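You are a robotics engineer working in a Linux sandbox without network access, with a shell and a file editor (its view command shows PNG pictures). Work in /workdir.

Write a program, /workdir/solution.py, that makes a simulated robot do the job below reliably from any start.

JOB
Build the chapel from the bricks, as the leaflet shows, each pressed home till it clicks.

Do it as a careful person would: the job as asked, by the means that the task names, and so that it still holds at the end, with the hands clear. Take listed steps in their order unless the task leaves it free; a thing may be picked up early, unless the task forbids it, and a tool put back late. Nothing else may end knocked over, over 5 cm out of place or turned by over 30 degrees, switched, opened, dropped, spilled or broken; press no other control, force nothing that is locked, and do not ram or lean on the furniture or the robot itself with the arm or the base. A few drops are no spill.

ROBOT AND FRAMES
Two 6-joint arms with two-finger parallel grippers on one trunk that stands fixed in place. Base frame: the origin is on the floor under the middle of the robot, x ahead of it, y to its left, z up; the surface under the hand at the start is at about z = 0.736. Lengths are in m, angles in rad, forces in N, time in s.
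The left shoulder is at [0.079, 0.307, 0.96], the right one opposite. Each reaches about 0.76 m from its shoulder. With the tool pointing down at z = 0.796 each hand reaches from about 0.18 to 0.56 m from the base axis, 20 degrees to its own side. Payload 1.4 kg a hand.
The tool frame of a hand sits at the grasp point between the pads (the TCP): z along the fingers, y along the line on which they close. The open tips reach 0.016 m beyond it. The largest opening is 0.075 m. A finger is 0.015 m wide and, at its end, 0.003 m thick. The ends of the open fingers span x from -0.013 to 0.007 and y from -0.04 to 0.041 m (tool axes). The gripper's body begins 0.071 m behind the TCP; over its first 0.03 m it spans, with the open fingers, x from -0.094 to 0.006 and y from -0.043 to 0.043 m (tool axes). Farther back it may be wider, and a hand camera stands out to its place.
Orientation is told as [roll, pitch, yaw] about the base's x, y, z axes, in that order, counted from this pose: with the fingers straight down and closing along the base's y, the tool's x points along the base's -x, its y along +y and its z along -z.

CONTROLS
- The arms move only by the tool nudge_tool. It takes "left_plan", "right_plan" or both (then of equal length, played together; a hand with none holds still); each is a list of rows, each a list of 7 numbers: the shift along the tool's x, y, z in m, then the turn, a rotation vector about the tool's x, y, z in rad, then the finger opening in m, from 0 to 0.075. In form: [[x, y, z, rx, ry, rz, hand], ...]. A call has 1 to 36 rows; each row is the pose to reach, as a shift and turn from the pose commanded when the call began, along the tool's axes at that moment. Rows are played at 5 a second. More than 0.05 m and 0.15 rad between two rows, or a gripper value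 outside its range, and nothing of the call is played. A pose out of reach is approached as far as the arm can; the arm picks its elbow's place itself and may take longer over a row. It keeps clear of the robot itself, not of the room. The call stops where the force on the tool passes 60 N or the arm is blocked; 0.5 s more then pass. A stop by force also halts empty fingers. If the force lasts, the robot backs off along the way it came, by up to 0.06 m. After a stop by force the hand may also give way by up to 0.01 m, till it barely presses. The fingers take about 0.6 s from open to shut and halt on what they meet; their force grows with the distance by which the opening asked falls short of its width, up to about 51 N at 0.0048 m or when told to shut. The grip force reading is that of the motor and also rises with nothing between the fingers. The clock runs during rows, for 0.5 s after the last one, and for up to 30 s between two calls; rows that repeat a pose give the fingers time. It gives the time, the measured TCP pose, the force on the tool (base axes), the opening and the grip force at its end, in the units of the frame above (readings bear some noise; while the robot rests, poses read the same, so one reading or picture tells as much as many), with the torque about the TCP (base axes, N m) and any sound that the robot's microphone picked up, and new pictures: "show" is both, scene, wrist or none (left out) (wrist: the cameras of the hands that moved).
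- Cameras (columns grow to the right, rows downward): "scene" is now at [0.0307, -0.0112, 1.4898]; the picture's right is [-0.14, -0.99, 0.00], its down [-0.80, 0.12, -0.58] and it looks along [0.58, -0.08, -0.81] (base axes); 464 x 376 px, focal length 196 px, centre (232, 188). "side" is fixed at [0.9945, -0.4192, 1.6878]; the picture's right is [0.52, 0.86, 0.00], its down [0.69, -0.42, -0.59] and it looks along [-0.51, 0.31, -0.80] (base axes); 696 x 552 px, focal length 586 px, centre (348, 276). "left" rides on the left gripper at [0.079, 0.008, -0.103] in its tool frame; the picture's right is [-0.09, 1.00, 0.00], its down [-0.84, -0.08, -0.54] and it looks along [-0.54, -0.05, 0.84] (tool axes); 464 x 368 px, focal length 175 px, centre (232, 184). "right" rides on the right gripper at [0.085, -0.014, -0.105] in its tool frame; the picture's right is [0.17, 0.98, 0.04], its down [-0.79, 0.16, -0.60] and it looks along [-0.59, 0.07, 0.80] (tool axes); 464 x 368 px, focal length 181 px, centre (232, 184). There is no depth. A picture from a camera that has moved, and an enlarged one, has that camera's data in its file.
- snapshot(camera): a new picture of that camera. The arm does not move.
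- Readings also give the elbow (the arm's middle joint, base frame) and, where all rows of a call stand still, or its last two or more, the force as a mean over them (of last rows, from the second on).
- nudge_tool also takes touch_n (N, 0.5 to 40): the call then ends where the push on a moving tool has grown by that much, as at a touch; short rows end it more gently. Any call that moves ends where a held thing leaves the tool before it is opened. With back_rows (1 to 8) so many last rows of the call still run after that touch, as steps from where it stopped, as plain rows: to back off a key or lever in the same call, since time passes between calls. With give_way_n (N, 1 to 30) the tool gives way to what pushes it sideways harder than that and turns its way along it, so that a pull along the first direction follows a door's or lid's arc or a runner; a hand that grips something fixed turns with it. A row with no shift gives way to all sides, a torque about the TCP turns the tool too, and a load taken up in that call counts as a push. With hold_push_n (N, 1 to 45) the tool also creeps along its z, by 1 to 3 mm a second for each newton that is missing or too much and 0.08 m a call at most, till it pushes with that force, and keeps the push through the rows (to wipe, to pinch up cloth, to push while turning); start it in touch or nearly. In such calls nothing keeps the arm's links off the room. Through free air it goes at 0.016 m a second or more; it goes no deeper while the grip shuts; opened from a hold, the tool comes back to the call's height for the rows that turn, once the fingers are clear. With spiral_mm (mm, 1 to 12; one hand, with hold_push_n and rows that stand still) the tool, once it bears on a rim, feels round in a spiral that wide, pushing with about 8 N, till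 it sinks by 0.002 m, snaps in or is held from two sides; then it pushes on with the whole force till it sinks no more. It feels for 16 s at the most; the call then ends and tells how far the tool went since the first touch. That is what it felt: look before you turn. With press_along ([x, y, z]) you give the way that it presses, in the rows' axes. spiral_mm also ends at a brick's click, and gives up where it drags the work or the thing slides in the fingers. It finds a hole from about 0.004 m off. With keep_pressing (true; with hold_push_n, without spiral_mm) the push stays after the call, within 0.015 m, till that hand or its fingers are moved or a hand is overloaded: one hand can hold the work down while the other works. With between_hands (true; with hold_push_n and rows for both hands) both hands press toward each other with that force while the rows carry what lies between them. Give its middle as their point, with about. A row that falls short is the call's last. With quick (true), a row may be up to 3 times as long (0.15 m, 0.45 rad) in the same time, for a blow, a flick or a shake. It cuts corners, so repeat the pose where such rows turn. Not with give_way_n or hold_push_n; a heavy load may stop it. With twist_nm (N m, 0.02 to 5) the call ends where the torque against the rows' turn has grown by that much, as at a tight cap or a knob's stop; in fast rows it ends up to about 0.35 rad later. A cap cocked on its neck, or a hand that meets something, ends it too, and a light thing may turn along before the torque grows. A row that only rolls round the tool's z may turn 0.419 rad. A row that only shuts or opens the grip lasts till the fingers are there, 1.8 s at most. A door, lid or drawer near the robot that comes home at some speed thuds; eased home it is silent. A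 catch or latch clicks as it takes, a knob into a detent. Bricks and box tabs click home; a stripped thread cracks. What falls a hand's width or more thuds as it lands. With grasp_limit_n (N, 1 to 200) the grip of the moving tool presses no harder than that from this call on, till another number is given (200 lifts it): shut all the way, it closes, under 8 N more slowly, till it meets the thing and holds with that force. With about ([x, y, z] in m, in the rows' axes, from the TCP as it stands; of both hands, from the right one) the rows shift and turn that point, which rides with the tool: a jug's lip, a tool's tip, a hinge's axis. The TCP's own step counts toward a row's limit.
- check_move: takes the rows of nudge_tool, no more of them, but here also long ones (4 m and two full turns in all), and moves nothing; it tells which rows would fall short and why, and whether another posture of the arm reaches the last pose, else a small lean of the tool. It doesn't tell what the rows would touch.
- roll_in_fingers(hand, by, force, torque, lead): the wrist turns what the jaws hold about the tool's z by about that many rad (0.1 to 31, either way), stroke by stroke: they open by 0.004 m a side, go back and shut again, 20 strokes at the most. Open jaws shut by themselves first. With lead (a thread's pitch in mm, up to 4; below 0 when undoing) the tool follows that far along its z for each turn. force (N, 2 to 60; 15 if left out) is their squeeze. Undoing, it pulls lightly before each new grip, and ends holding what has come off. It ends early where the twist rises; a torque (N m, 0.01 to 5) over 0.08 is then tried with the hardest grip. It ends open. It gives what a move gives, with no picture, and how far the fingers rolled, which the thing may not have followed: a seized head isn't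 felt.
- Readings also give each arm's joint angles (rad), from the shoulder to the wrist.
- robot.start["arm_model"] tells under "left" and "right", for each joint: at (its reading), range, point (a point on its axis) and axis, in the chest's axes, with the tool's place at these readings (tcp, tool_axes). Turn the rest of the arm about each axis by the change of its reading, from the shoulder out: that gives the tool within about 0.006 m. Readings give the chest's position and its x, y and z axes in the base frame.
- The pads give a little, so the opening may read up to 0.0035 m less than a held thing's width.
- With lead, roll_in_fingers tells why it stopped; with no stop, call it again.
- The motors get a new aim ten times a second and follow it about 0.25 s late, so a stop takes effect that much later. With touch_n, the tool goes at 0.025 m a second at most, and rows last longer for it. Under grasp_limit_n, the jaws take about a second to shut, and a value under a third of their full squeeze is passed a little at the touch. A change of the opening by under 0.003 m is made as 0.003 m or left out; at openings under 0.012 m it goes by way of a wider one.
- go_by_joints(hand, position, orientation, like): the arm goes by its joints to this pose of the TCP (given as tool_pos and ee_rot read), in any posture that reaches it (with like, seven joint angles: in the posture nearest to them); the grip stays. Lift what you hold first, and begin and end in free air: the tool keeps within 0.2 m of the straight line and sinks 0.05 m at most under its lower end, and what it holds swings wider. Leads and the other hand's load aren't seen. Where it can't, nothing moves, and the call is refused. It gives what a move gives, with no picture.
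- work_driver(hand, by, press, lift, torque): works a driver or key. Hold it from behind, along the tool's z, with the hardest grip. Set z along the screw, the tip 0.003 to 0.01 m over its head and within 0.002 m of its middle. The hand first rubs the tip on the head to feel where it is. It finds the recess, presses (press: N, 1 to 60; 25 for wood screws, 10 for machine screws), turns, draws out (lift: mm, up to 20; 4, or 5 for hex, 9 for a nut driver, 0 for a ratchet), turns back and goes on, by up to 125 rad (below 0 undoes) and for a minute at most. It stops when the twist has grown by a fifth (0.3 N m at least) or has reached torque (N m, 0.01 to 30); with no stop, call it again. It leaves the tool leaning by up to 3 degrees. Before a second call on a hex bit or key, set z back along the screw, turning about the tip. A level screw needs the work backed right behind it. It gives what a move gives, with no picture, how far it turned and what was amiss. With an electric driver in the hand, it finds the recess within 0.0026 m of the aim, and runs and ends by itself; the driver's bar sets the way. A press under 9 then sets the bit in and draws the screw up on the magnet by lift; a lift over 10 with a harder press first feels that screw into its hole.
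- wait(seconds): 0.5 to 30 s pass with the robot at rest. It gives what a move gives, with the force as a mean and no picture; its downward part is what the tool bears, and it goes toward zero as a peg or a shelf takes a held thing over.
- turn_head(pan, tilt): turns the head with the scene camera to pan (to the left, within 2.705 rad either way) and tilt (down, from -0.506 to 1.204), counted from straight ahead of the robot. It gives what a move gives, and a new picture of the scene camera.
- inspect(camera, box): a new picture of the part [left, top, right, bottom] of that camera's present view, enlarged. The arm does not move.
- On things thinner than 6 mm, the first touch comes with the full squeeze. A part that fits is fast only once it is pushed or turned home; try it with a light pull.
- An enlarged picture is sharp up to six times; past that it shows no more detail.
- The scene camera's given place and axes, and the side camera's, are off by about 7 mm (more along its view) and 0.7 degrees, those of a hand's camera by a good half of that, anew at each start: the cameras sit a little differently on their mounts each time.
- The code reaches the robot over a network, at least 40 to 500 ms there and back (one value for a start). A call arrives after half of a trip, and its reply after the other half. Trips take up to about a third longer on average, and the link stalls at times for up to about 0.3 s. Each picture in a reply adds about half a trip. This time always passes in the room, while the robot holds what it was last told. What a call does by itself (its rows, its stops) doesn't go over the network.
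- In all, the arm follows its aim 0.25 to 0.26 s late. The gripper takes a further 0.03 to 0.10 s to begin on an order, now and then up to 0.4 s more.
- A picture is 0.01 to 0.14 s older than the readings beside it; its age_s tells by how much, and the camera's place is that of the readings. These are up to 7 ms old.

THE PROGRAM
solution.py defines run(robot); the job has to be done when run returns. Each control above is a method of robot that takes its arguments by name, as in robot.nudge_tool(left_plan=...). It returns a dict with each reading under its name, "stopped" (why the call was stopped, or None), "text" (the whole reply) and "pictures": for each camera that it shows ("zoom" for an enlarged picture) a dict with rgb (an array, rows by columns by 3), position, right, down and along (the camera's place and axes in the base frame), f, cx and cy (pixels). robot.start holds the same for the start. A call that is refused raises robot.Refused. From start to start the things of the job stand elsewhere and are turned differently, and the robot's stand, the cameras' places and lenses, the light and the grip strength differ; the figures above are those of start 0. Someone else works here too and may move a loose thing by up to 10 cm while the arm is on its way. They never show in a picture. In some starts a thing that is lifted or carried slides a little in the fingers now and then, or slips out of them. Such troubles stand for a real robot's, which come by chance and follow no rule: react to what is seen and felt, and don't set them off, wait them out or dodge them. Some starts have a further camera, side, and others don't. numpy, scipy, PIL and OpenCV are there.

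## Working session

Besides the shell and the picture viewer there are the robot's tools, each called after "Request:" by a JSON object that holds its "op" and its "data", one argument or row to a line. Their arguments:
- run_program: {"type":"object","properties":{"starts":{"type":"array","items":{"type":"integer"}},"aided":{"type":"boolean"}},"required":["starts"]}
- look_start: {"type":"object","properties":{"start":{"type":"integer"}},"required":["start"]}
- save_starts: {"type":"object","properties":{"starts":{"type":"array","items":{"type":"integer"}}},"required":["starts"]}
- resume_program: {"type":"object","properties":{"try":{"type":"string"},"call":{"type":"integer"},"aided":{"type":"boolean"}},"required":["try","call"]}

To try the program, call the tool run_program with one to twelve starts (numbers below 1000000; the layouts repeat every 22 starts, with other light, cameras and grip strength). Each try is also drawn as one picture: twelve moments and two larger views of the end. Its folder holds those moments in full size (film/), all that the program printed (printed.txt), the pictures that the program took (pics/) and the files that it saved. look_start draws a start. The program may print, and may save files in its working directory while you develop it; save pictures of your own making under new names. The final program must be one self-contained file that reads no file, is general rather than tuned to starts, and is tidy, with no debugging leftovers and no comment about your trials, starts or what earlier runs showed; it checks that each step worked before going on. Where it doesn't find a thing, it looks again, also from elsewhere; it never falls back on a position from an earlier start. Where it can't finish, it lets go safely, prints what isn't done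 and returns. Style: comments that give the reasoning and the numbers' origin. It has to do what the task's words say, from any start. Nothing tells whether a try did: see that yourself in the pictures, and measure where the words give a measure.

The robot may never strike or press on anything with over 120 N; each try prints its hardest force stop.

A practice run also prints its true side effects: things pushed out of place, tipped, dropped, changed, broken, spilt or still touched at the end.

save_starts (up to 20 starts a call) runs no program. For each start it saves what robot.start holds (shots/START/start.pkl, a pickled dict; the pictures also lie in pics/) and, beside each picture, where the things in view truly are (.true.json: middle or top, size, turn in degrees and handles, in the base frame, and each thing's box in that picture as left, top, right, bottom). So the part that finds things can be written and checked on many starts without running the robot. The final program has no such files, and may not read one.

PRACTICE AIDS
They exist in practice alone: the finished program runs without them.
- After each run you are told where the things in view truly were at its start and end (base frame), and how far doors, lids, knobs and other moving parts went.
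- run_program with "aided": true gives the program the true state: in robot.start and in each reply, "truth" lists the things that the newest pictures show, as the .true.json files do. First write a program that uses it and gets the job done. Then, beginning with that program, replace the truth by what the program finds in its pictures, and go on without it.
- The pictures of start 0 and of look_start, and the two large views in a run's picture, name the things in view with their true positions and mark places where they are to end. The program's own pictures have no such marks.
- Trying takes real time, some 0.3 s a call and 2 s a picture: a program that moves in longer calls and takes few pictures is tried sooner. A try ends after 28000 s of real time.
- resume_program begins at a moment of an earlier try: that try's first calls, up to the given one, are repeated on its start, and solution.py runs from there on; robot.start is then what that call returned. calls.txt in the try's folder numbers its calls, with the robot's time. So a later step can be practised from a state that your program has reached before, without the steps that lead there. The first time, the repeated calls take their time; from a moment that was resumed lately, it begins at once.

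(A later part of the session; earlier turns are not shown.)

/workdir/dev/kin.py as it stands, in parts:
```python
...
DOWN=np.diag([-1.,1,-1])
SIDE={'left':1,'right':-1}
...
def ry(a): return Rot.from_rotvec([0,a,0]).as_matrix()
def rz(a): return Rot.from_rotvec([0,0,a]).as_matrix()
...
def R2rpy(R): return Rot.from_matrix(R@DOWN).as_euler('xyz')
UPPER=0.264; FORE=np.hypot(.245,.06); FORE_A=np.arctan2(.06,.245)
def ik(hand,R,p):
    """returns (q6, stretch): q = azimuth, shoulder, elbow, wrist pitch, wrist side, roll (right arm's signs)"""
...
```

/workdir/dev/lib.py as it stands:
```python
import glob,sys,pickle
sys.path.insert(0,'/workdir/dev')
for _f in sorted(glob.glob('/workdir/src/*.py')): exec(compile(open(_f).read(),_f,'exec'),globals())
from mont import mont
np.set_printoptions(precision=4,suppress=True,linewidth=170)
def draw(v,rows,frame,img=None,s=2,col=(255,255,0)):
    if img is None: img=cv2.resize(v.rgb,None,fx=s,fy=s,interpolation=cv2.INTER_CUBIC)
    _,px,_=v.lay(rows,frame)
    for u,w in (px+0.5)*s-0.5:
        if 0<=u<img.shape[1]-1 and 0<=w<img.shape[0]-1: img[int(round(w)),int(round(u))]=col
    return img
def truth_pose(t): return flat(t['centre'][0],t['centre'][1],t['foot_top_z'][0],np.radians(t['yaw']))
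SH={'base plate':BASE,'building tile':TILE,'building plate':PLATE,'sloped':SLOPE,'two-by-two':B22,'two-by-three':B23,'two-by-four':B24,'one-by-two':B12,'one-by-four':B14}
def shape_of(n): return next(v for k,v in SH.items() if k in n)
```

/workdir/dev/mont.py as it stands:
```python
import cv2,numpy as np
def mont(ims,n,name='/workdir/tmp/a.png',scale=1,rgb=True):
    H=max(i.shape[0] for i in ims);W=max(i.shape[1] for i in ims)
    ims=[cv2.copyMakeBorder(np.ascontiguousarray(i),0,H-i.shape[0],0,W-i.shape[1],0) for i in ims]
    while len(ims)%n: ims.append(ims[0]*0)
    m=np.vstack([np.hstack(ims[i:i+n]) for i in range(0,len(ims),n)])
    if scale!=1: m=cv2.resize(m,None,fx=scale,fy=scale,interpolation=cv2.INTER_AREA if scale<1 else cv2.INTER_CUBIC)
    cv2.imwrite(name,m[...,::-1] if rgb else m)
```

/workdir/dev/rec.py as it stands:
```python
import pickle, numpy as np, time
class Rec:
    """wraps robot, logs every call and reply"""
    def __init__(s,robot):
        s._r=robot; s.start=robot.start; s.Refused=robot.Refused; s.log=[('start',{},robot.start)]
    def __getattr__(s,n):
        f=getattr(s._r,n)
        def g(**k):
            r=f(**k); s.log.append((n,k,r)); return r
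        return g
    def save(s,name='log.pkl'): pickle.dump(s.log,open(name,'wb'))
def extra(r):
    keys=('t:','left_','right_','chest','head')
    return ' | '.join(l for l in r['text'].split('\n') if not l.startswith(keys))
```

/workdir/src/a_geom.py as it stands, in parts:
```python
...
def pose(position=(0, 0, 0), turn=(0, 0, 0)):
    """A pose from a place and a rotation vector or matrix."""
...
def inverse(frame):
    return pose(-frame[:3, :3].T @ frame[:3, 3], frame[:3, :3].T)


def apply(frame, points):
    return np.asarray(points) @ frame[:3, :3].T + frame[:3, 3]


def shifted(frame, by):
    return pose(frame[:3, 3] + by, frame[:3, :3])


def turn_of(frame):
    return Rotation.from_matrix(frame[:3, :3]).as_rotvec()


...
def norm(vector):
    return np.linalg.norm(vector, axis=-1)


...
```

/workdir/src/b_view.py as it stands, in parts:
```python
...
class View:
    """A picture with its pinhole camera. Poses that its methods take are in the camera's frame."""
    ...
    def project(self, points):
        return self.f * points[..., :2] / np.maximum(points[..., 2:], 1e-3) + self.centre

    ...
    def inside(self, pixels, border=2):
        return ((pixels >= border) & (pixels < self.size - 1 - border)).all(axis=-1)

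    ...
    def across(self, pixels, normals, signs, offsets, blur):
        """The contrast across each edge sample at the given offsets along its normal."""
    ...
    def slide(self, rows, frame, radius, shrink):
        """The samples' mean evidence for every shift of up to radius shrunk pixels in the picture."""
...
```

View /workdir/tmp/a.png

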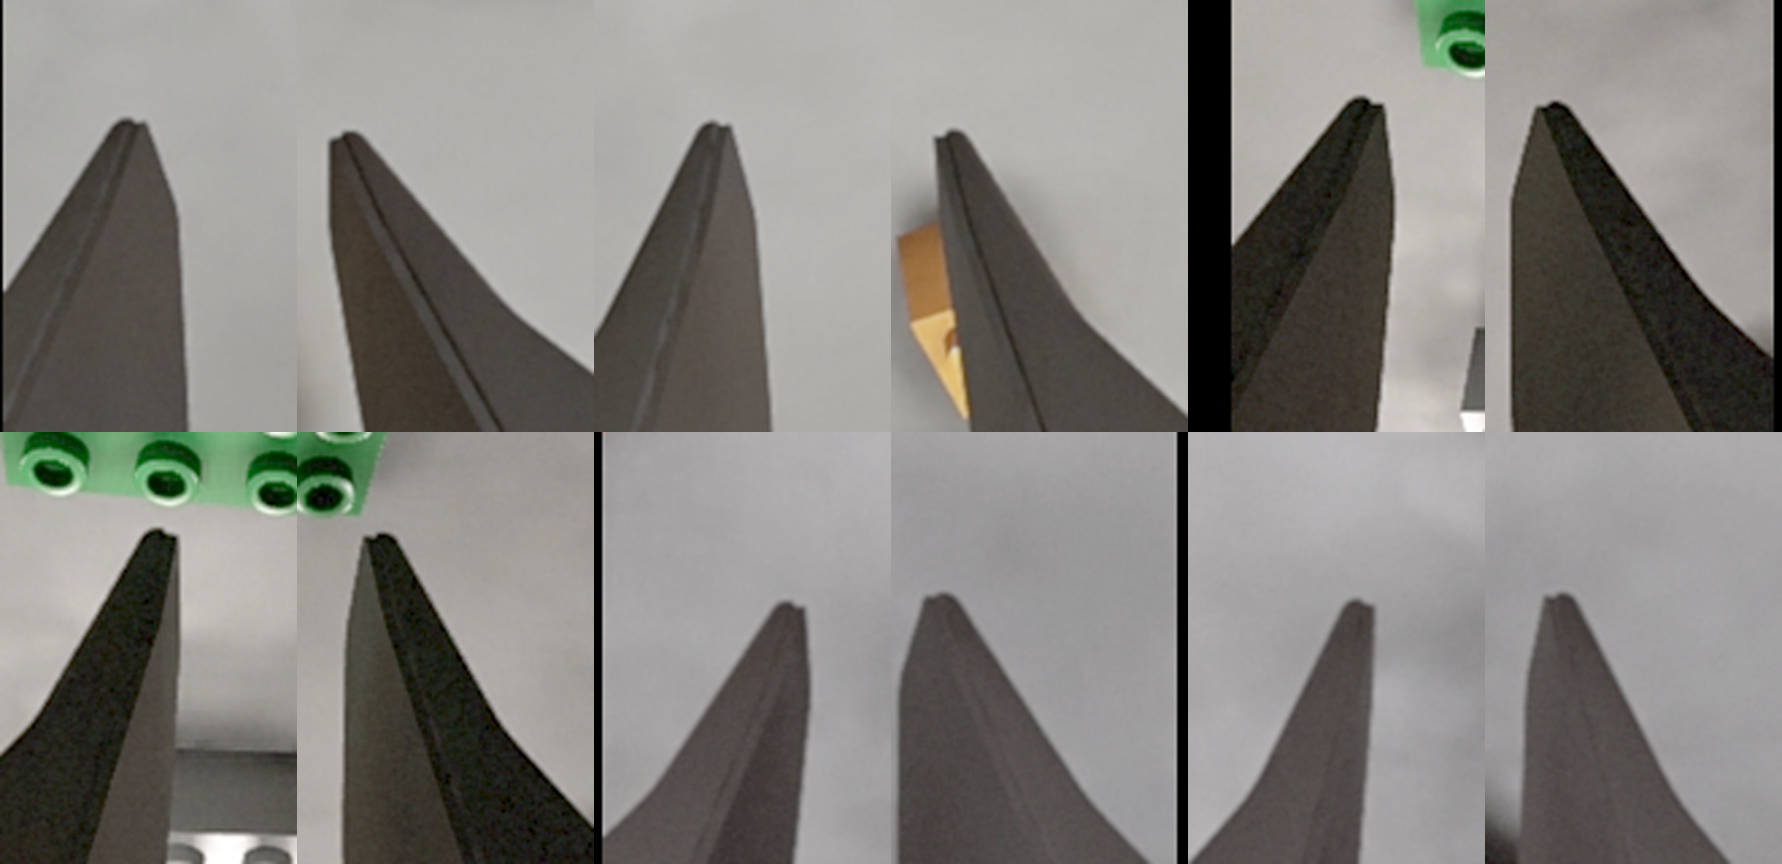

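```bash
cd /workdir; cat > tmp/f4.py <<'EOF'
import sys; sys.path.insert(0,'dev')
from lib import *
from scipy.optimize import least_squares
data=pickle.load(open('tmp/fing.pkl','rb'))
for d in data:
    d['v']=[View(dict(rgb=p['rgb'],f=p['f'],cx=p['centre'][0]+.5,cy=p['centre'][1]+.5,position=(0,0,0),right=(1,0,0),down=(0,1,0),along=(0,0,1))) for p in d['pics']]
# outline from the far edge's root, round the tip, to the outer edge's root (mm)
P=np.array([[-14,0,-30],[-8,0,3],[-2,0,15.5],[0,1.8,16],[2,3,15],[6,9,-8],[10,20,-25]],float)/1000
def rows_of(P,w):
    out=[]
    for s in (-1,1):
        Q=(P+[0,w/2,0])*[1,s,1]
        for i,(a,b) in enumerate(zip(Q[:-1],Q[1:])):
            n=max(3,int(norm(b-a)/0.001)); 
            for t in (np.arange(n)+.5)/n: out.append([*(a+t*(b-a)),*((b-a)/norm(b-a)),SG*s,1,i,t,s])
    return np.array(out)
SG=int(sys.argv[1])
for d in data:
    v=d['v'][1]; r=rows_of(P,d['W'][1]); F=inverse(d['M'])
    sc=v.slide(r,F,25,2); b,a=np.unravel_index(sc.argmax(),sc.shape); st=F[:3,3]
    d['F']=shifted(F,np.array([a-25,b-25,0])*2*st[2]/v.f); d['F0']=F; print(round(sc.max(),2),end=' ')
print()
for it,reach in enumerate((.003,.003,.002,.0015,.001,.0008,.0006)):
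    M=[]
    for k,d in enumerate(data):
        for j in (0,1):
            v=d['v'][j]; r=rows_of(P,d['W'][j]); pts,px,nm=v.lay(r,d['F']); ok=v.inside(px,8)
            off=np.linspace(-1,1,41)*reach*v.f/0.13
            c=v.across(px,nm,r[:,6],off,0.8); b=c.argmax(1); ok&=c.max(1)>0.15
            M.append((k,j,r[ok],(px+off[b][:,None]*nm)[ok],nm[ok]))
    free=np.ones_like(P,bool); free[:3,1]=0; free[0,2]=0; free[-1,2]=0; nf=free.sum()
    def un(x):
        Q=P.copy(); Q[free]+=x[:nf]; return Q,[d['F']@pose(x[nf+6*k:nf+6*k+3],x[nf+6*k+3:nf+6*k+6]) for k,d in enumerate(data)]
    def f(x):
        Q,Fs=un(x); out=[]
        for k,j,r,px,nm in M:
            i=r[:,8].astype(int); p=(Q[i]+r[:,9:10]*(Q[i+1]-Q[i])+[0,data[k]['W'][j]/2,0]); p[:,1]*=r[:,10]
            e=((data[k]['v'][j].project(apply(Fs[k],p))-px)*nm).sum(1); out.append(e/np.sqrt(1+(e/(reach*1000))**2))
        for F,d in zip(Fs,data):
            E=inverse(F)@inverse(d['M']); out.append(np.r_[E[:3,3]/.004,turn_of(E)/.007])
        out.append(x[:nf]/0.002); out.append([(Q[3,2]-.016)/.0002])
        return np.concatenate(out)
    s=least_squares(f,np.zeros(nf+6*len(data)),x_scale=.001,max_nfev=5); P,Fs=un(s.x)
    for d,F in zip(data,Fs): d['F']=F
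    print(it,np.std(s.fun))
print(np.round(P*1000,1))
E=np.array([np.r_[(inverse(d['F'])@inverse(d['M']))[:3,3],turn_of(inverse(d['F'])@inverse(d['M']))] for d in data])*1000
print(np.round(E,1)); print(E.mean(0),E.std(0))
mont([draw(d['v'][j],rows_of(P,d['W'][j]),d['F'],s=1) for d in data[:6] for j in (0,1)],4)
EOF
time python3 tmp/f4.py 1
```

```text
0.17 0.17 0.1 0.2 0.12 0.15 0.12 0.16 0.19 0.21 0.14 0.11 0.14 0.13 0.13 0.15 
0 2.2731470517690795
1 2.230420483249863
2 1.4962285801958002
3 1.1342248231710899
4 0.7510616548200795
5 0.6040346389404994
6 0.4937271421756607
[[ -3.5   0.  -30. ]
 [ -7.8   0.    7.6]
 [  2.5   0.   12.9]
 [  0.8   3.4  16. ]
 [ -4.3   6.3  23.8]
 [  8.6   5.4  -8.2]
 [ 11.   19.5 -25. ]]
[[  0.3  -5.8   3.2   0.4   0.5  -0.5]
 [  0.2   7.    0.7   1.2  -0.3  -2.2]
 [ -2.    0.4   2.6  -5.5   2.2   0. ]
 [ -2.    8.6 -11.1   5.2  -1.3  -1.8]
 [  1.4  -6.9   6.    2.6  -0.9   0.7]
 [  7.3   5.5   1.3  10.8   3.5   2.5]
 [  1.5   5.    1.3   2.4   0.7  -1.1]
 [ -0.8 -10.9   5.5   0.1   0.5   3. ]
 [ -0.4   8.5   2.8   3.5  -3.7   3.7]
 [  1.   -6.8  -9.3   8.7  -3.1  -1.3]
 [ -6.9  11.8  -8.5  -1.5   1.1   0.1]
 [ -3.4  -7.3   3.   -1.1  -0.6  -2.3]
 [  2.9   7.9  -0.9   1.4   1.    2.1]
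 [ -5.7  -6.6  -3.4  -1.1  -0.7  -0.7]
 [  9.9  -3.1   3.3  -3.    0.8   0.6]
 [ -6.6  -3.9  -2.1  -0.6   0.1  -1.1]]
[-0.2168  0.22   -0.345   1.4684 -0.006   0.0974] [4.3975 7.1601 5.0745 4.016  1.7288 1.8023]
real	0m8.192s
user	0m11.383s
sys	0m0.164s
```

```bash
cd /workdir; time python3 tmp/f4.py -1
```

```text
0.37 0.41 0.39 0.51 0.32 0.38 0.39 0.49 0.4 0.5 0.38 0.39 0.44 0.44 0.35 0.37 
0 1.6167391517588725
1 1.2348016541738769
2 0.8049707991103725
3 0.592564089901742
4 0.4492207017630058
5 0.38070058569207116
6 0.31824434447580896
[[-36.5   0.  -30. ]
 [-17.5   0.    1.4]
 [ -5.1   0.   15.3]
 [  3.5   0.2  16. ]
 [  5.9   1.7  21.1]
 [  5.6   7.6 -11.5]
 [  5.8  13.1 -25. ]]
[[  1.8   0.9   4.3   0.2   0.7  -1.4]
 [ -1.8  -0.9   1.2  -3.6   1.8  -0.5]
 [  0.6   4.9   2.8   2.2  -0.7  -1.3]
 [ -2.2   1.3   2.9  -4.6   9.    6.1]
 [  1.2   0.4  -0.2   4.6  -3.9  -3.5]
 [ 10.5   1.2  -3.2  -2.8   3.9  -4.8]
 [  2.9  -1.4   4.8  -0.4  -3.6   2.5]
 [ -4.4   0.7   2.5  -0.5  -1.2   0. ]
 [  3.5   2.7   0.5   0.1   0.3   5.5]
 [ -0.4   2.    5.9  -0.6   7.4  -3.1]
 [ -3.9   0.5  -4.2  -3.1  -7.    6.1]
 [  1.4  -1.4  -4.5  -0.5   0.5  -4.3]
 [ -5.5  -2.1   3.6  -2.5 -10.5  -5.5]
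 [  2.3   2.4  -2.4  -3.9  -1.3  -8. ]
 [  0.    3.8  -1.6   1.3   2.1  -3.1]
 [  3.8   3.4  -3.2   1.4   2.1  -3.2]]
[ 0.6118  1.1428  0.5669 -0.8073 -0.0323 -1.1602] [3.7503 1.9358 3.3116 2.428  4.7085 4.1125]
real	0m11.490s
user	0m16.788s
sys	0m0.219s
```

View /workdir/tmp/a.png

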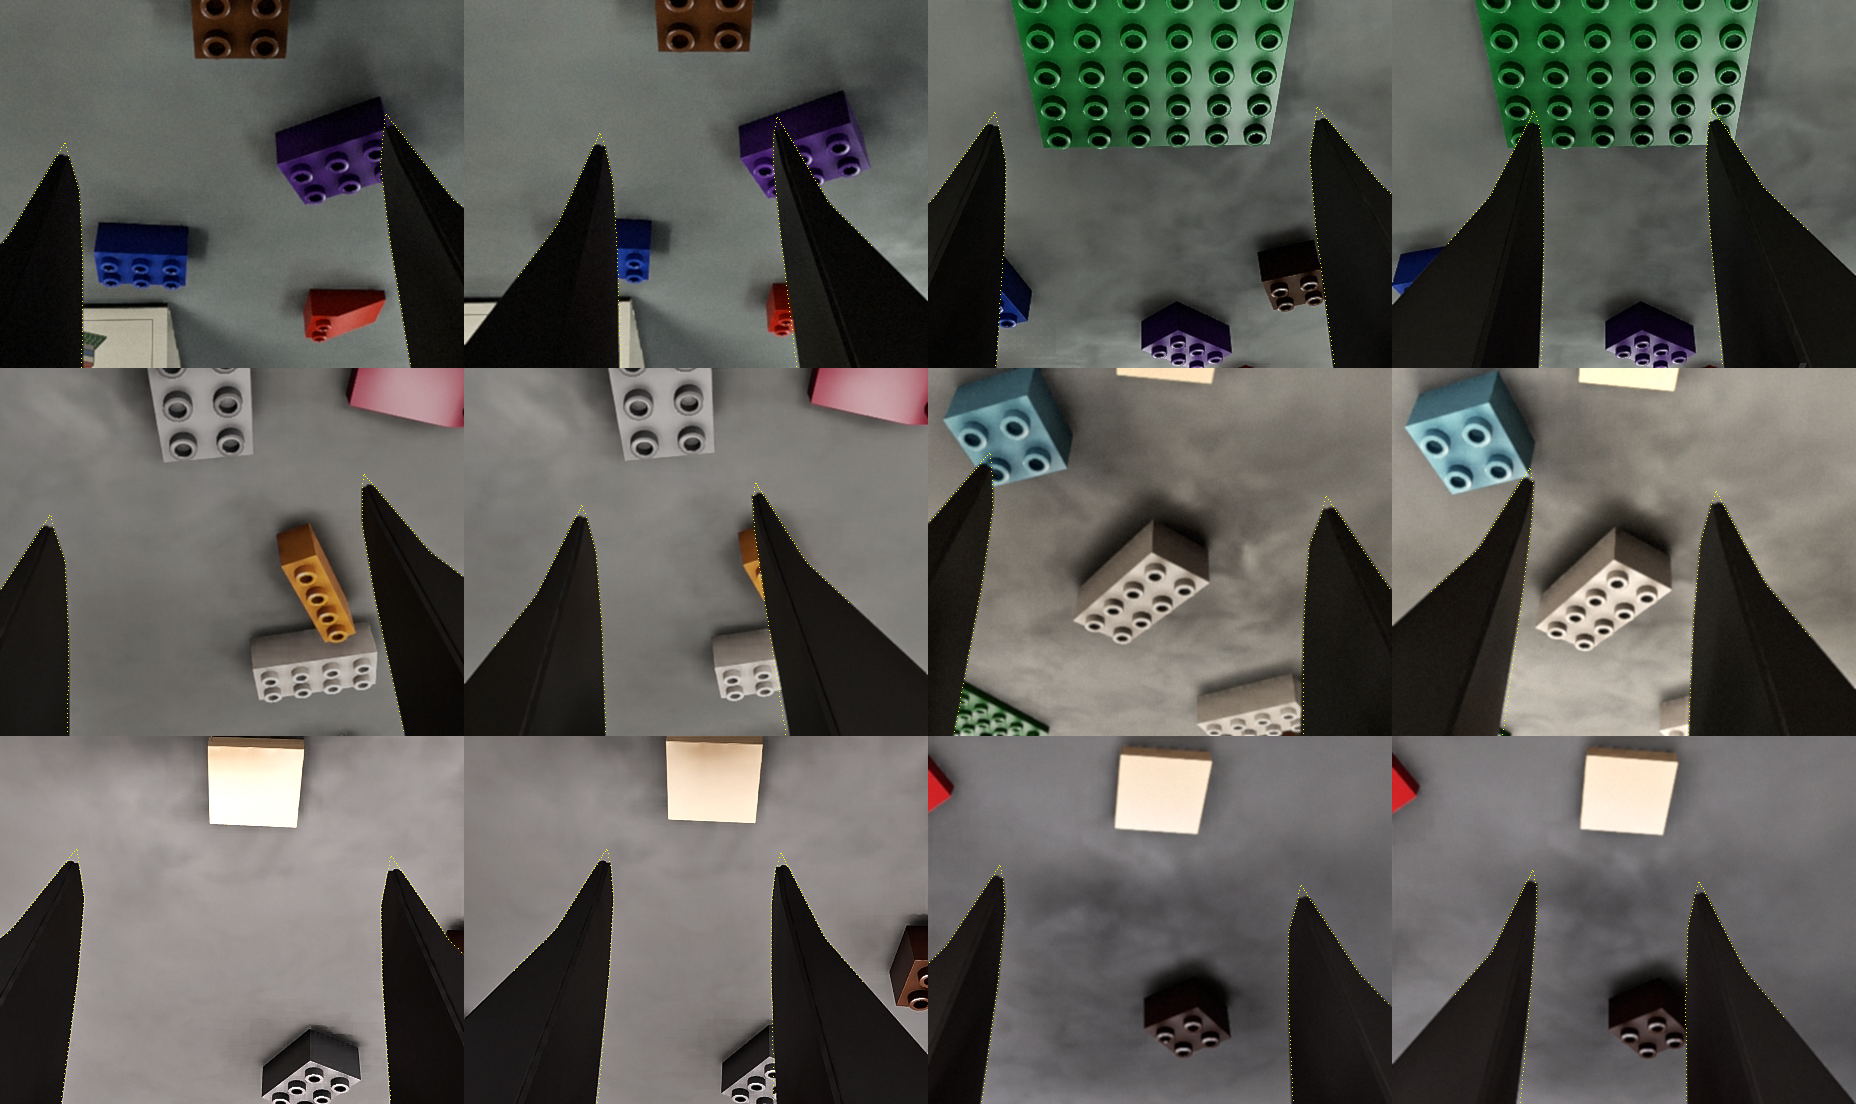

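```bash
cd /workdir; sed -i 's/^P=np.array(.*/P=np.array([[-36,0,-30],[-15,0,2],[3,0,15.3],[5,1.8,16],[5.7,3,14.5],[5.7,7.6,-11.5],[5.8,13.1,-25]],float)\/1000/; s/out.append(\[(Q\[3,2\]-.016)\/.0002\])/out.append([(Q[3,2]-.016)\/.00005,(Q[4,2]-.0145)\/.0001,(Q[4,1]-.003)\/.0002,(Q[3,1]-.0018)\/.0001]); out.append((Q[4:,0]-.006)\/.0002)/; s/enumerate((.003,.003,.002,/enumerate((.002,.002,.0015,.001,/' tmp/f4.py; sed -i 's/for d in data\[:6\] for j in (0,1)\],4)/for d in data[2:4] for j in (0,1)],2)/; s/,s=1)/,s=2)/' tmp/f4.py; python3 tmp/f4.py -1
```

```text
0.76 0.92 0.84 0.88 0.9 0.61 0.79 0.8 0.86 0.8 0.86 0.84 0.68 0.83 0.8 0.75 
0 0.8257091828209436
1 0.708752952304321
2 0.5992866889904824
3 0.47546907077997524
4 0.5924624068869725
5 0.4679604751512062
6 0.4133173627129099
7 0.3452238620005548
[[-35.8   0.  -30. ]
 [-16.6   0.    1.6]
 [ -1.6   0.   17.6]
 [  5.5   1.7  16. ]
 [  6.    2.8  14.5]
 [  5.9   7.6 -12.2]
 [  6.   12.8 -25. ]]
[[ 2.1  0.9  3.6  0.1 -0.2 -1.6]
 [-1.6 -0.9  0.5 -4.   3.  -0.4]
 [ 0.8  4.8  2.   2.  -2.3 -2.9]
 [-2.   1.3  2.1 -4.8  7.2  6.1]
 [ 1.5  0.4 -1.   4.5 -2.8 -3.9]
 [10.7  1.3 -4.1 -2.9  1.9 -4.3]
 [ 3.1 -1.5  4.1 -0.5 -2.2  1.2]
 [-4.2  0.7  1.8 -1.  -1.  -0.3]
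 [ 3.7  2.7 -0.3  0.2 -0.4  3.2]
 [-0.2  2.   5.  -0.7  6.3 -3.9]
 [-3.9  0.5 -5.1 -1.6 -1.8  5.3]
 [ 1.7 -1.4 -5.3 -0.4 -1.4 -4. ]
 [-5.3 -2.1  2.9 -2.6 -9.2 -6.3]
 [ 2.6  2.4 -3.1 -4.3 -1.9 -7.9]
 [ 0.3  3.8 -2.4  1.9  1.8 -3.3]
 [ 4.1  3.4 -4.   1.2  2.2 -2.3]]
[ 0.8354  1.1398 -0.2179 -0.815  -0.0416 -1.5717] [3.777  1.9322 3.3291 2.4641 3.7563 3.8023]
```

View /workdir/tmp/a.png

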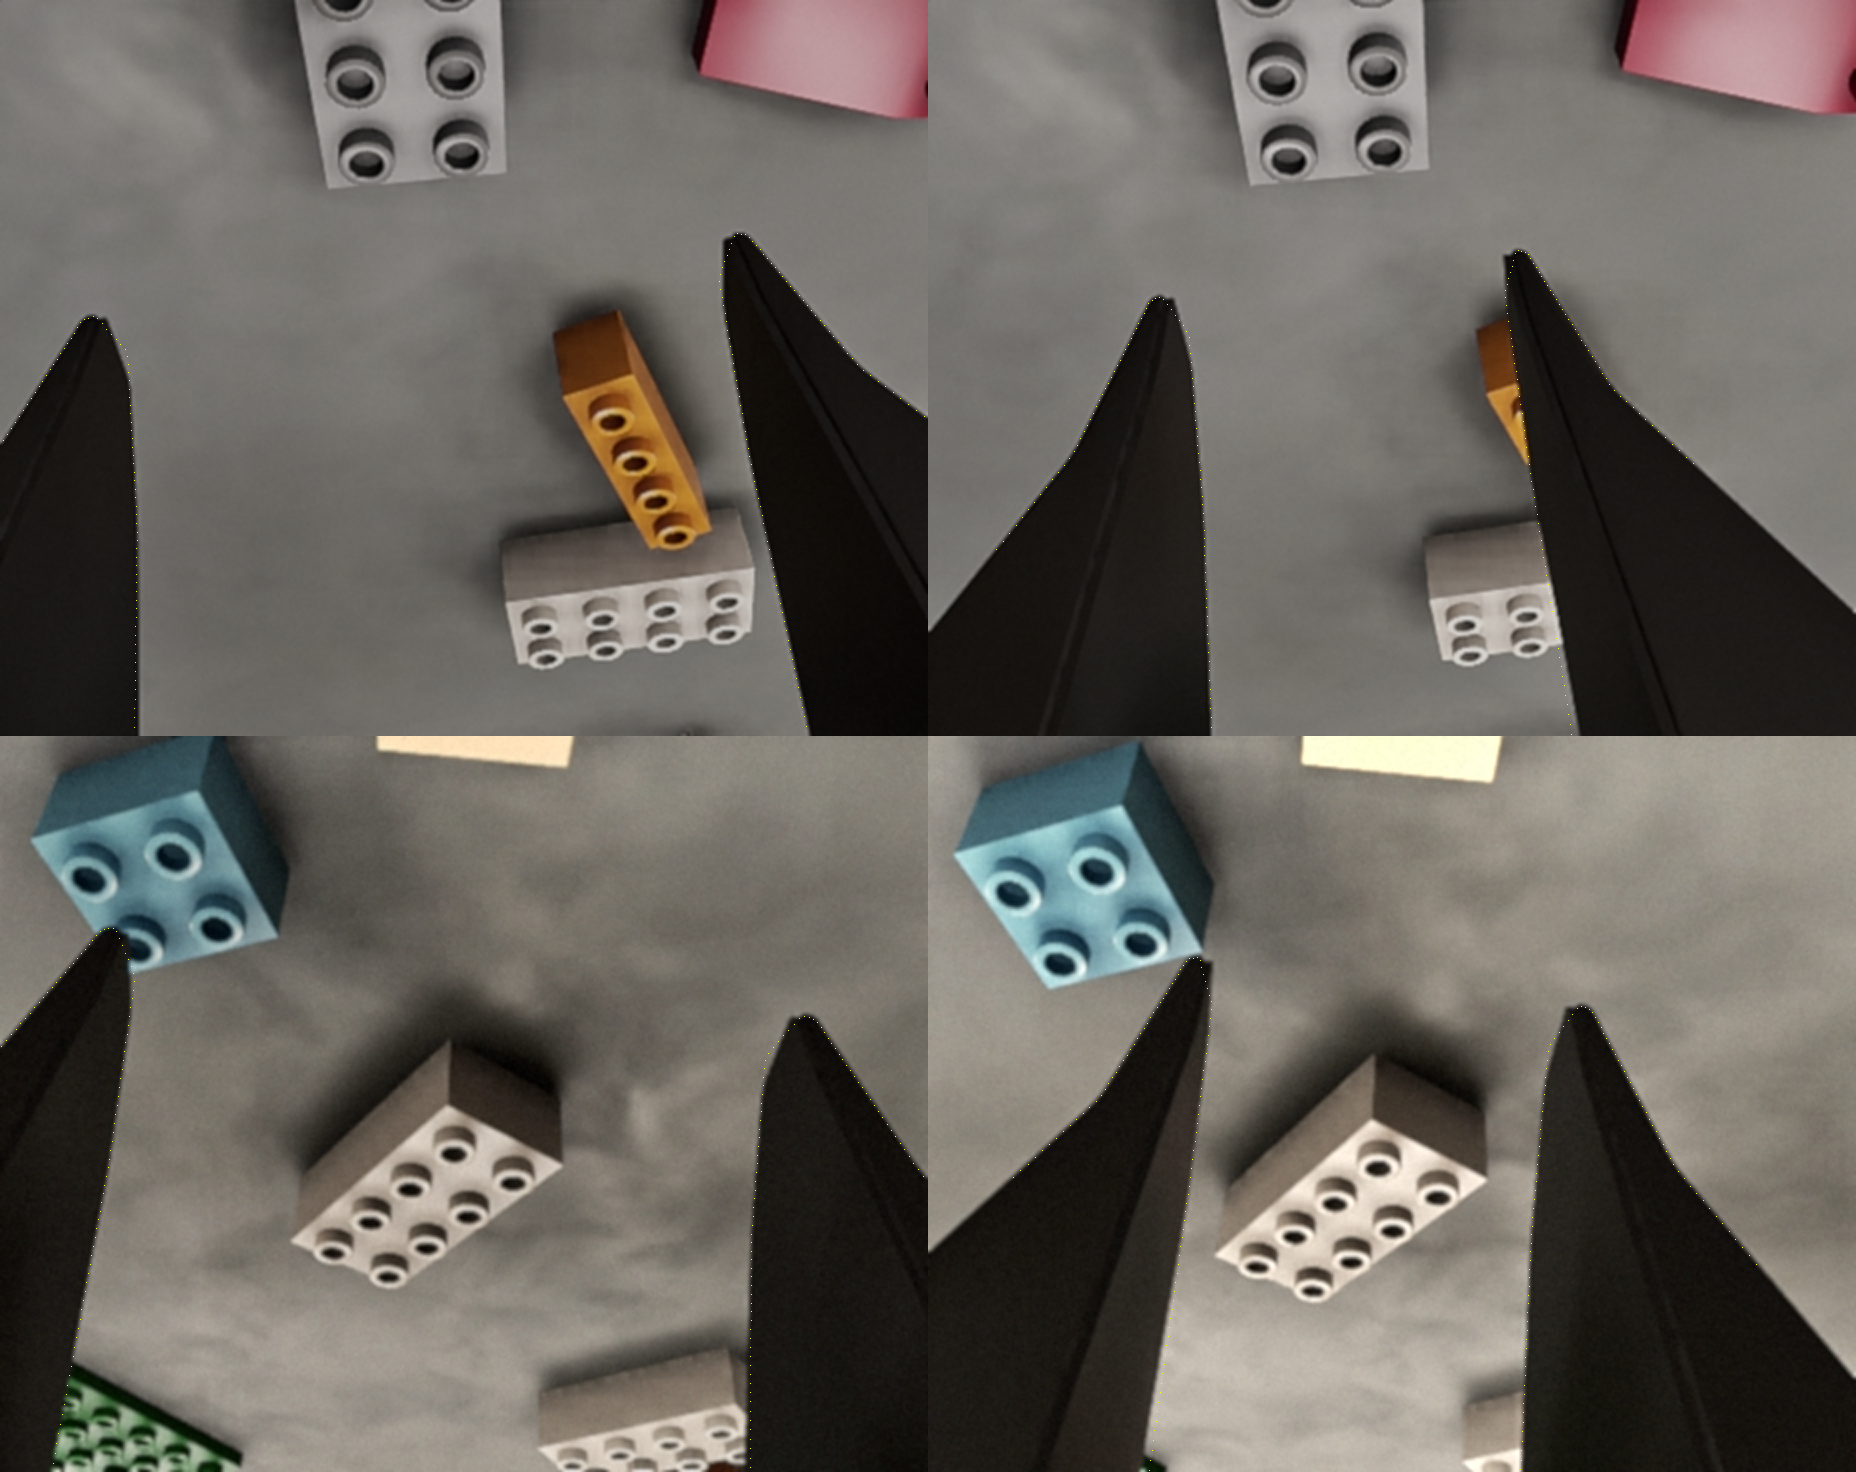

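```bash
cd /workdir; cat >> dev/kin.py <<'EOF'
def _p(p=(0,0,0),r=(0,0,0)):
    T=np.eye(4); T[:3,3]=p; T[:3,:3]=Rot.from_rotvec(r).as_matrix(); return T
def fk(h,q):
    F=_p((.06,.3*SIDE[h],.96),(0,0,q[0]))@_p((.02,0,0),(0,q[1],0))@_p((0,0,UPPER),(0,q[2],0))@_p((-.06,0,.245),(0,q[3]-np.pi,0))@_p((0,0,-.074),(np.pi/2-q[4],0,0))@_p((0,0,0),(0,0,-q[5]))
    return F@_p(r=(0,np.pi,0))@_p((.044,0,.1663))
def qof(h,j):
    q=np.delete(j,2)
    if h=='left': q=q*[-1,1,1,1,-1,-1]+[0,0,0,0,np.pi,0]
    return q
EOF
cat > solution.py <<'EOF'
import numpy as np, time, os, sys, pickle
sys.path.insert(0,'/workdir/dev')
from kin import *
from rec import *
np.set_printoptions(precision=1,suppress=True,linewidth=170)
def run(robot):
    robot=Rec(robot)
    try: go(robot)
    finally: robot.save()
def go(robot):
    rng=np.random.default_rng(1); h='right'
    R=rz(1.0)@ry(-.22)@DOWN; p=np.array([.36,-.02,.84])
    q0=ik(h,R,p)[0]; S={'aim':fk(h,q0)}; out=[]
    r=robot.go_by_joints(hand=h,position=list(S['aim'][:3,3]),orientation=list(R2rpy(S['aim'][:3,:3])))
    def play(qs,tag):
        rows=[]
        for q in qs:
            D=np.linalg.inv(S['aim'])@fk(h,q); rows.append([float(x) for x in (*D[:3,3],*Rot.from_matrix(D[:3,:3]).as_rotvec(),0.075)])
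        S['aim']=fk(h,qs[-1]); r=robot.nudge_tool(right_plan=rows); r2=robot.wait(seconds=0.5); r3=robot.wait(seconds=1)
        out.append((tag,qs[-1],[qof(h,x[h+'_joint angles']) for x in (r,r2,r3)],[x[h+'_tool_pos'] for x in (r,r2,r3)],r['t']))
    d=np.array([1,1,-1,1,1,1.]); B=np.array([.015,.06,.06,.06,.05,.05])
    for n in (2,5,12):
        for k in range(6):
            q=q0+rng.uniform(-.02,.02,6)
            play([q-d*B*1.5]*3+[q-d*B*1.5*(1-t) for t in np.arange(1,n+1)/n],f'lin{n}')
    for k in range(6):
        q=q0+rng.uniform(-.02,.02,6)
        play([q-d*B*1.5]*3+[q-d*B*1.5*(1-t)**2 for t in np.arange(1,9)/8],'ease8')
    for k in range(12):
        q=q+d*0.002; play([q],'step')
    A=np.array([.01,.04,.04,.04,.035,.035])
    for k in range(6):
        q=q0+rng.uniform(-.02,.02,6)
        play([q+A*(-1)**i*(1-i/24) for i in range(25)],'dith1')
    for k in range(6):
        q=q0+rng.uniform(-.02,.02,6)
        play([q+A*(-1)**(i//2)*(1-(i//2)/14) for i in range(29)],'dith2')
    for k in range(6):
        q=q0+rng.uniform(-.02,.02,6)
        for qq in (q-d*B*1.5,q):
            T=fk(h,qq); r=robot.go_by_joints(hand=h,position=list(T[:3,3]),orientation=list(R2rpy(T[:3,:3])))
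        r2=robot.wait(seconds=0.5); r3=robot.wait(seconds=1)
        out.append(('goby',q,[qof(h,x[h+'_joint angles']) for x in (r,r2,r3)],[x[h+'_tool_pos'] for x in (r,r2,r3)],r['t']))
    pickle.dump(out,open('out.pkl','wb'))
EOF
```

```text
(no output)
```

Request:
{"op": "run_program", "data": {
  "starts": [2,4]
}}

```text
start 2: the program crashed; ended at 5 s after 5 calls; force stops 0; side effects: none; picture: runs/008_start2/film.png
truly, at the start (base frame, m): green base plate middle [0.422, 0.015, 0.751], turned 93.0 degrees; beige two-by-two building tile middle [0.564, 0.038, 0.749], turned 155.0 degrees; brown two-by-two brick middle [0.277, -0.092, 0.758], turned -11.0 degrees; grey two-by-three brick middle [0.365, 0.496, 0.758], turned 149.0 degrees; grey two-by-three brick middle [0.455, 0.299, 0.758], turned -98.0 degrees; blue two-by-three brick middle [0.449, -0.345, 0.758], turned -74.0 degrees; brown two-by-two brick middle [0.585, 0.241, 0.758], turned 98.0 degrees; purple two-by-three brick middle [0.605, -0.029, 0.758], turned -139.0 degrees; white two-by-four brick middle [0.374, -0.386, 0.758], turned -137.0 degrees; white two-by-four brick middle [0.515, -0.149, 0.758], turned -159.0 degrees; red two-by-three sloped brick middle [0.453, 0.447, 0.758], turned -108.0 degrees; white two-by-two brick middle [0.618, 0.079, 0.758], turned -164.0 degrees; red two-by-three sloped brick middle [0.542, -0.312, 0.758], turned -173.0 degrees; light blue two-by-two brick middle [0.543, 0.094, 0.758], turned -66.0 degrees; red two-by-two building plate middle [0.285, -0.153, 0.751], turned 72.0 degrees; yellow one-by-two brick middle [0.309, -0.251, 0.758], turned -97.0 degrees
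truly, at the end (base frame, m): green base plate middle [0.422, 0.015, 0.751], turned 93.0 degrees; beige two-by-two building tile middle [0.564, 0.038, 0.749], turned 155.0 degrees; brown two-by-two brick middle [0.277, -0.092, 0.758], turned -11.0 degrees; grey two-by-three brick middle [0.365, 0.496, 0.758], turned 149.0 degrees; grey two-by-three brick middle [0.455, 0.299, 0.758], turned -98.0 degrees; blue two-by-three brick middle [0.449, -0.345, 0.758], turned -74.0 degrees; brown two-by-two brick middle [0.585, 0.241, 0.758], turned 98.0 degrees; purple two-by-three brick middle [0.605, -0.029, 0.758], turned -139.0 degrees; white two-by-four brick middle [0.374, -0.386, 0.758], turned -137.0 degrees; white two-by-four brick middle [0.515, -0.149, 0.758], turned -159.0 degrees; red two-by-three sloped brick middle [0.453, 0.447, 0.758], turned -108.0 degrees; white two-by-two brick middle [0.618, 0.079, 0.758], turned -164.0 degrees; red two-by-three sloped brick middle [0.542, -0.312, 0.758], turned -173.0 degrees; light blue two-by-two brick middle [0.543, 0.094, 0.758], turned -66.0 degrees; red two-by-two building plate middle [0.285, -0.153, 0.751], turned 72.0 degrees; yellow one-by-two brick middle [0.309, -0.251, 0.758], turned -97.0 degrees
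Traceback (most recent call last):
  File "solution.py", line 8, in run
    try: go(robot)
         ~~^^^^^^^
  File "solution.py", line 25, in go
    play([q-d*B*1.5]*3+[q-d*B*1.5*(1-t) for t in np.arange(1,n+1)/n],f'lin{n}')
    ~~~~^^^^^^^^^^^^^^^^^^^^^^^^^^^^^^^^^^^^^^^^^^^^^^^^^^^^^^^^^^^^^^^^^^^^^^^
  File "solution.py", line 19, in play
    S['aim']=fk(h,qs[-1]); r=robot.nudge_tool(right_plan=rows); r2=robot.wait(seconds=0.5); r3=robot.wait(seconds=1)
                             ~~~~~~~~~~~~~~~~^^^^^^^^^^^^^^^^^
  File "/workdir/dev/rec.py", line 9, in g
    r=f(**k); s.log.append((n,k,r)); return r
Refused: row 1 steps farther than a row can; nothing moved

start 4: the program crashed; ended at 6 s after 5 calls; force stops 0; side effects: none; picture: runs/008_start4/film.png
truly, at the start (base frame, m): green base plate middle [0.375, 0.171, 0.74], turned 162.0 degrees; beige two-by-two building tile middle [0.684, -0.258, 0.738], turned -47.0 degrees; brown two-by-two brick middle [0.656, -0.099, 0.746], turned -94.0 degrees; grey two-by-three brick middle [0.499, 0.221, 0.746], turned 122.0 degrees; grey two-by-three brick middle [0.587, 0.264, 0.746], turned 76.0 degrees; blue two-by-three brick middle [0.693, 0.511, 0.746], turned -81.0 degrees; brown two-by-two brick middle [0.58, 0.019, 0.746], turned -48.0 degrees; purple two-by-three brick middle [0.685, 0.408, 0.746], turned 63.0 degrees; white two-by-four brick middle [0.515, 0.102, 0.746], turned -150.0 degrees; white two-by-four brick middle [0.513, -0.099, 0.746], turned 118.0 degrees; red two-by-three sloped brick middle [0.623, 0.185, 0.746], turned -11.0 degrees; white two-by-two brick middle [0.418, 0.269, 0.746], turned -155.0 degrees; red two-by-three sloped brick middle [0.237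, -0.105, 0.746], turned 40.0 degrees; light blue two-by-two brick middle [0.503, 0.003, 0.746], turned 79.0 degrees; red two-by-two building plate middle [0.577, 0.138, 0.74], turned 88.0 degrees; yellow one-by-two brick middle [0.412, -0.065, 0.746], turned -106.0 degrees
truly, at the end (base frame, m): green base plate middle [0.375, 0.171, 0.74], turned 162.0 degrees; brown two-by-two brick middle [0.656, -0.099, 0.746], turned -94.0 degrees; grey two-by-three brick middle [0.499, 0.221, 0.746], turned 122.0 degrees; grey two-by-three brick middle [0.587, 0.264, 0.746], turned 76.0 degrees; blue two-by-three brick middle [0.693, 0.511, 0.746], turned -81.0 degrees; brown two-by-two brick middle [0.58, 0.019, 0.746], turned -48.0 degrees; purple two-by-three brick middle [0.685, 0.408, 0.746], turned 63.0 degrees; white two-by-four brick middle [0.515, 0.102, 0.746], turned -150.0 degrees; white two-by-four brick middle [0.513, -0.099, 0.746], turned 118.0 degrees; red two-by-three sloped brick middle [0.623, 0.185, 0.746], turned -11.0 degrees; white two-by-two brick middle [0.418, 0.269, 0.746], turned -155.0 degrees; red two-by-three sloped brick middle [0.237, -0.105, 0.746], turned 40.0 degrees; light blue two-by-two brick middle [0.503, 0.003, 0.746], turned 79.0 degrees; red two-by-two building plate middle [0.577, 0.138, 0.74], turned 88.0 degrees; yellow one-by-two brick middle [0.412, -0.065, 0.746], turned -106.0 degrees; yellow one-by-two brick middle [0.65, 0.037, 0.746], turned 34.0 degrees
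Traceback (most recent call last):
  File "solution.py", line 8, in run
    try: go(robot)
         ~~^^^^^^^
  File "solution.py", line 25, in go
    play([q-d*B*1.5]*3+[q-d*B*1.5*(1-t) for t in np.arange(1,n+1)/n],f'lin{n}')
    ~~~~^^^^^^^^^^^^^^^^^^^^^^^^^^^^^^^^^^^^^^^^^^^^^^^^^^^^^^^^^^^^^^^^^^^^^^^
  File "solution.py", line 19, in play
    S['aim']=fk(h,qs[-1]); r=robot.nudge_tool(right_plan=rows); r2=robot.wait(seconds=0.5); r3=robot.wait(seconds=1)
                             ~~~~~~~~~~~~~~~~^^^^^^^^^^^^^^^^^
  File "/workdir/dev/rec.py", line 9, in g
    r=f(**k); s.log.append((n,k,r)); return r
Refused: row 1 steps farther than a row can; nothing moved
```

```bash
cd /workdir; python3 - <<'EOF'
s=open('solution.py').read()
s=s.replace("        rows=[]\n","        rows=[]; qs=[(S.get('q',q0)+qs[0])/2]+qs; S['q']=qs[-1]\n        if tag=='step': qs=qs[1:]\n")
s=s.replace("A=np.array([.01,.04,.04,.04,.035,.035])","A=np.array([.01,.035,-.035,.035,.03,.03])")
open('solution.py','w').write(s)
EOF
cat > tmp/o.py <<'EOF'
import sys; sys.path.insert(0,'dev')
from lib import *
from kin import *
np.set_printoptions(precision=1)
for d in sorted(glob.glob(sys.argv[1])):
    out=pickle.load(open(d+'/out.pkl','rb')); print(d)
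    for tag in dict.fromkeys(o[0] for o in out):
        O=[o for o in out if o[0]==tag]
        lag=np.array([[q-o[1] for q in o[2]] for o in O])*1000
        e=np.array([[np.array(p)-fk('right',o[1])[:3,3] for p in o[3]] for o in O])*1000
        if tag=='step': print(lag[:,2].T.round().astype(int)); continue
        print(tag,'mean',lag[:,2].mean(0),'sd',lag[:,2].std(0),'pos sd',e[:,2].std(0),'creep',np.abs(lag[:,2]-lag[:,0]).mean(0),np.abs(lag[:,2]-lag[:,1]).max(),'t',round((O[-1][4]-O[0][4])/5,1))
EOF
```

```text
(no output)
```

Request:
{"op": "run_program", "data": {
  "starts": [2],
  "aided": true
}}

```text
start 2: the program ran to its end; ended at 304 s after 169 calls; force stops 0; side effects: none; picture: runs/009_start2/film.png
truly, at the start (base frame, m): green base plate middle [0.422, 0.015, 0.751], turned 93.0 degrees; beige two-by-two building tile middle [0.564, 0.038, 0.749], turned 155.0 degrees; brown two-by-two brick middle [0.277, -0.092, 0.758], turned -11.0 degrees; grey two-by-three brick middle [0.365, 0.496, 0.758], turned 149.0 degrees; grey two-by-three brick middle [0.455, 0.299, 0.758], turned -98.0 degrees; blue two-by-three brick middle [0.449, -0.345, 0.758], turned -74.0 degrees; brown two-by-two brick middle [0.585, 0.241, 0.758], turned 98.0 degrees; purple two-by-three brick middle [0.605, -0.029, 0.758], turned -139.0 degrees; white two-by-four brick middle [0.374, -0.386, 0.758], turned -137.0 degrees; white two-by-four brick middle [0.515, -0.149, 0.758], turned -159.0 degrees; red two-by-three sloped brick middle [0.453, 0.447, 0.758], turned -108.0 degrees; white two-by-two brick middle [0.618, 0.079, 0.758], turned -164.0 degrees; red two-by-three sloped brick middle [0.542, -0.312, 0.758], turned -173.0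 degrees; light blue two-by-two brick middle [0.543, 0.094, 0.758], turned -66.0 degrees; red two-by-two building plate middle [0.285, -0.153, 0.751], turned 72.0 degrees; yellow one-by-two brick middle [0.309, -0.251, 0.758], turned -97.0 degrees
truly, at the end (base frame, m): green base plate middle [0.422, 0.015, 0.751], turned 93.0 degrees; beige two-by-two building tile middle [0.564, 0.038, 0.749], turned 155.0 degrees; brown two-by-two brick middle [0.277, -0.092, 0.758], turned -11.0 degrees; grey two-by-three brick middle [0.365, 0.496, 0.758], turned 149.0 degrees; grey two-by-three brick middle [0.455, 0.299, 0.758], turned -98.0 degrees; blue two-by-three brick middle [0.449, -0.345, 0.758], turned -74.0 degrees; brown two-by-two brick middle [0.585, 0.241, 0.758], turned 98.0 degrees; purple two-by-three brick middle [0.605, -0.029, 0.758], turned -139.0 degrees; white two-by-four brick middle [0.374, -0.386, 0.758], turned -137.0 degrees; white two-by-four brick middle [0.515, -0.149, 0.758], turned -159.0 degrees; red two-by-three sloped brick middle [0.453, 0.447, 0.758], turned -108.0 degrees; white two-by-two brick middle [0.618, 0.079, 0.758], turned -164.0 degrees; red two-by-three sloped brick middle [0.542, -0.312, 0.758], turned -173.0 degrees; light blue two-by-two brick middle [0.543, 0.094, 0.758], turned -66.0 degrees; red two-by-two building plate middle [0.285, -0.153, 0.751], turned 72.0 degrees; yellow one-by-two brick middle [0.309, -0.251, 0.758], turned -97.0 degrees
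```

```bash
cd /workdir; python3 tmp/o.py 'runs/009*'
```

```text
runs/009_start2
lin2 mean [ -7.  -26.8  20.7 -19.9 -14.5 -15.4] sd [1.1 1.8 3.  2.9 1.8 1.8] pos sd [0.8 0.6 0.4] creep [0.2 0.5 0.3 7.  5.  5.8] 0.0 t 4.5
lin5 mean [ -7.6 -27.   25.7 -22.2 -14.4 -15.3] sd [1.3 2.3 3.  2.7 1.4 1.9] pos sd [0.4 0.5 0.5] creep [0.2 0.3 1.  2.5 3.7 3.7] 0.0 t 5.0
lin12 mean [ -7.1 -25.6  21.7 -18.3 -16.  -16.5] sd [1.4 2.9 4.  3.6 3.1 2. ] pos sd [0.4 0.3 0.3] creep [0.  0.5 0.  1.8 0.8 2. ] 0.0 t 6.4
ease8 mean [ -7.9 -24.6  19.2 -16.3 -16.6 -17.1] sd [1.8 0.8 2.2 2.5 2.1 1.2] pos sd [0.3 0.7 0.1] creep [0.  0.3 0.3 0.5 1.2 0.8] 0.0 t 5.6
[[ -8  -7  -9  -9  -8 -10 -10  -8  -9  -9  -9  -9]
 [-27 -27 -29 -24 -26 -28 -30 -25 -27 -29 -31 -26]
 [ 22  23  25  20  22  24  26  19  21  23  25  18]
 [-19 -19 -21 -16 -18 -20 -22 -16 -18 -20 -22 -13]
 [-16 -13 -15 -17 -13 -15 -17 -14 -16 -15 -17 -15]
 [-15 -17 -19 -19 -13 -15 -15 -15 -17 -19 -18 -20]]
dith1 mean [ 0.5  8.6 -2.   4.9  1.2  2. ] sd [4.8 7.3 1.2 1.8 3.3 5. ] pos sd [1.6 1.9 2.9] creep [0. 0. 0. 0. 0. 0.] 0.0 t 8.4
dith2 mean [0.1 7.1 2.4 2.3 0.7 0.3] sd [1.2 3.3 2.2 1.4 1.3 1.6] pos sd [0.5 0.6 1.3] creep [0. 0. 0. 0. 0. 0.] 0.0 t 9.2
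goby mean [ -8.  -24.6  19.2 -16.8 -14.4 -14.8] sd [1.3 1.9 1.8 3.2 1.4 1.8] pos sd [0.7 0.9 0.6] creep [ 0.7  3.7  2.2 15.7 10.3  9.3] 0.0 t 4.3
```

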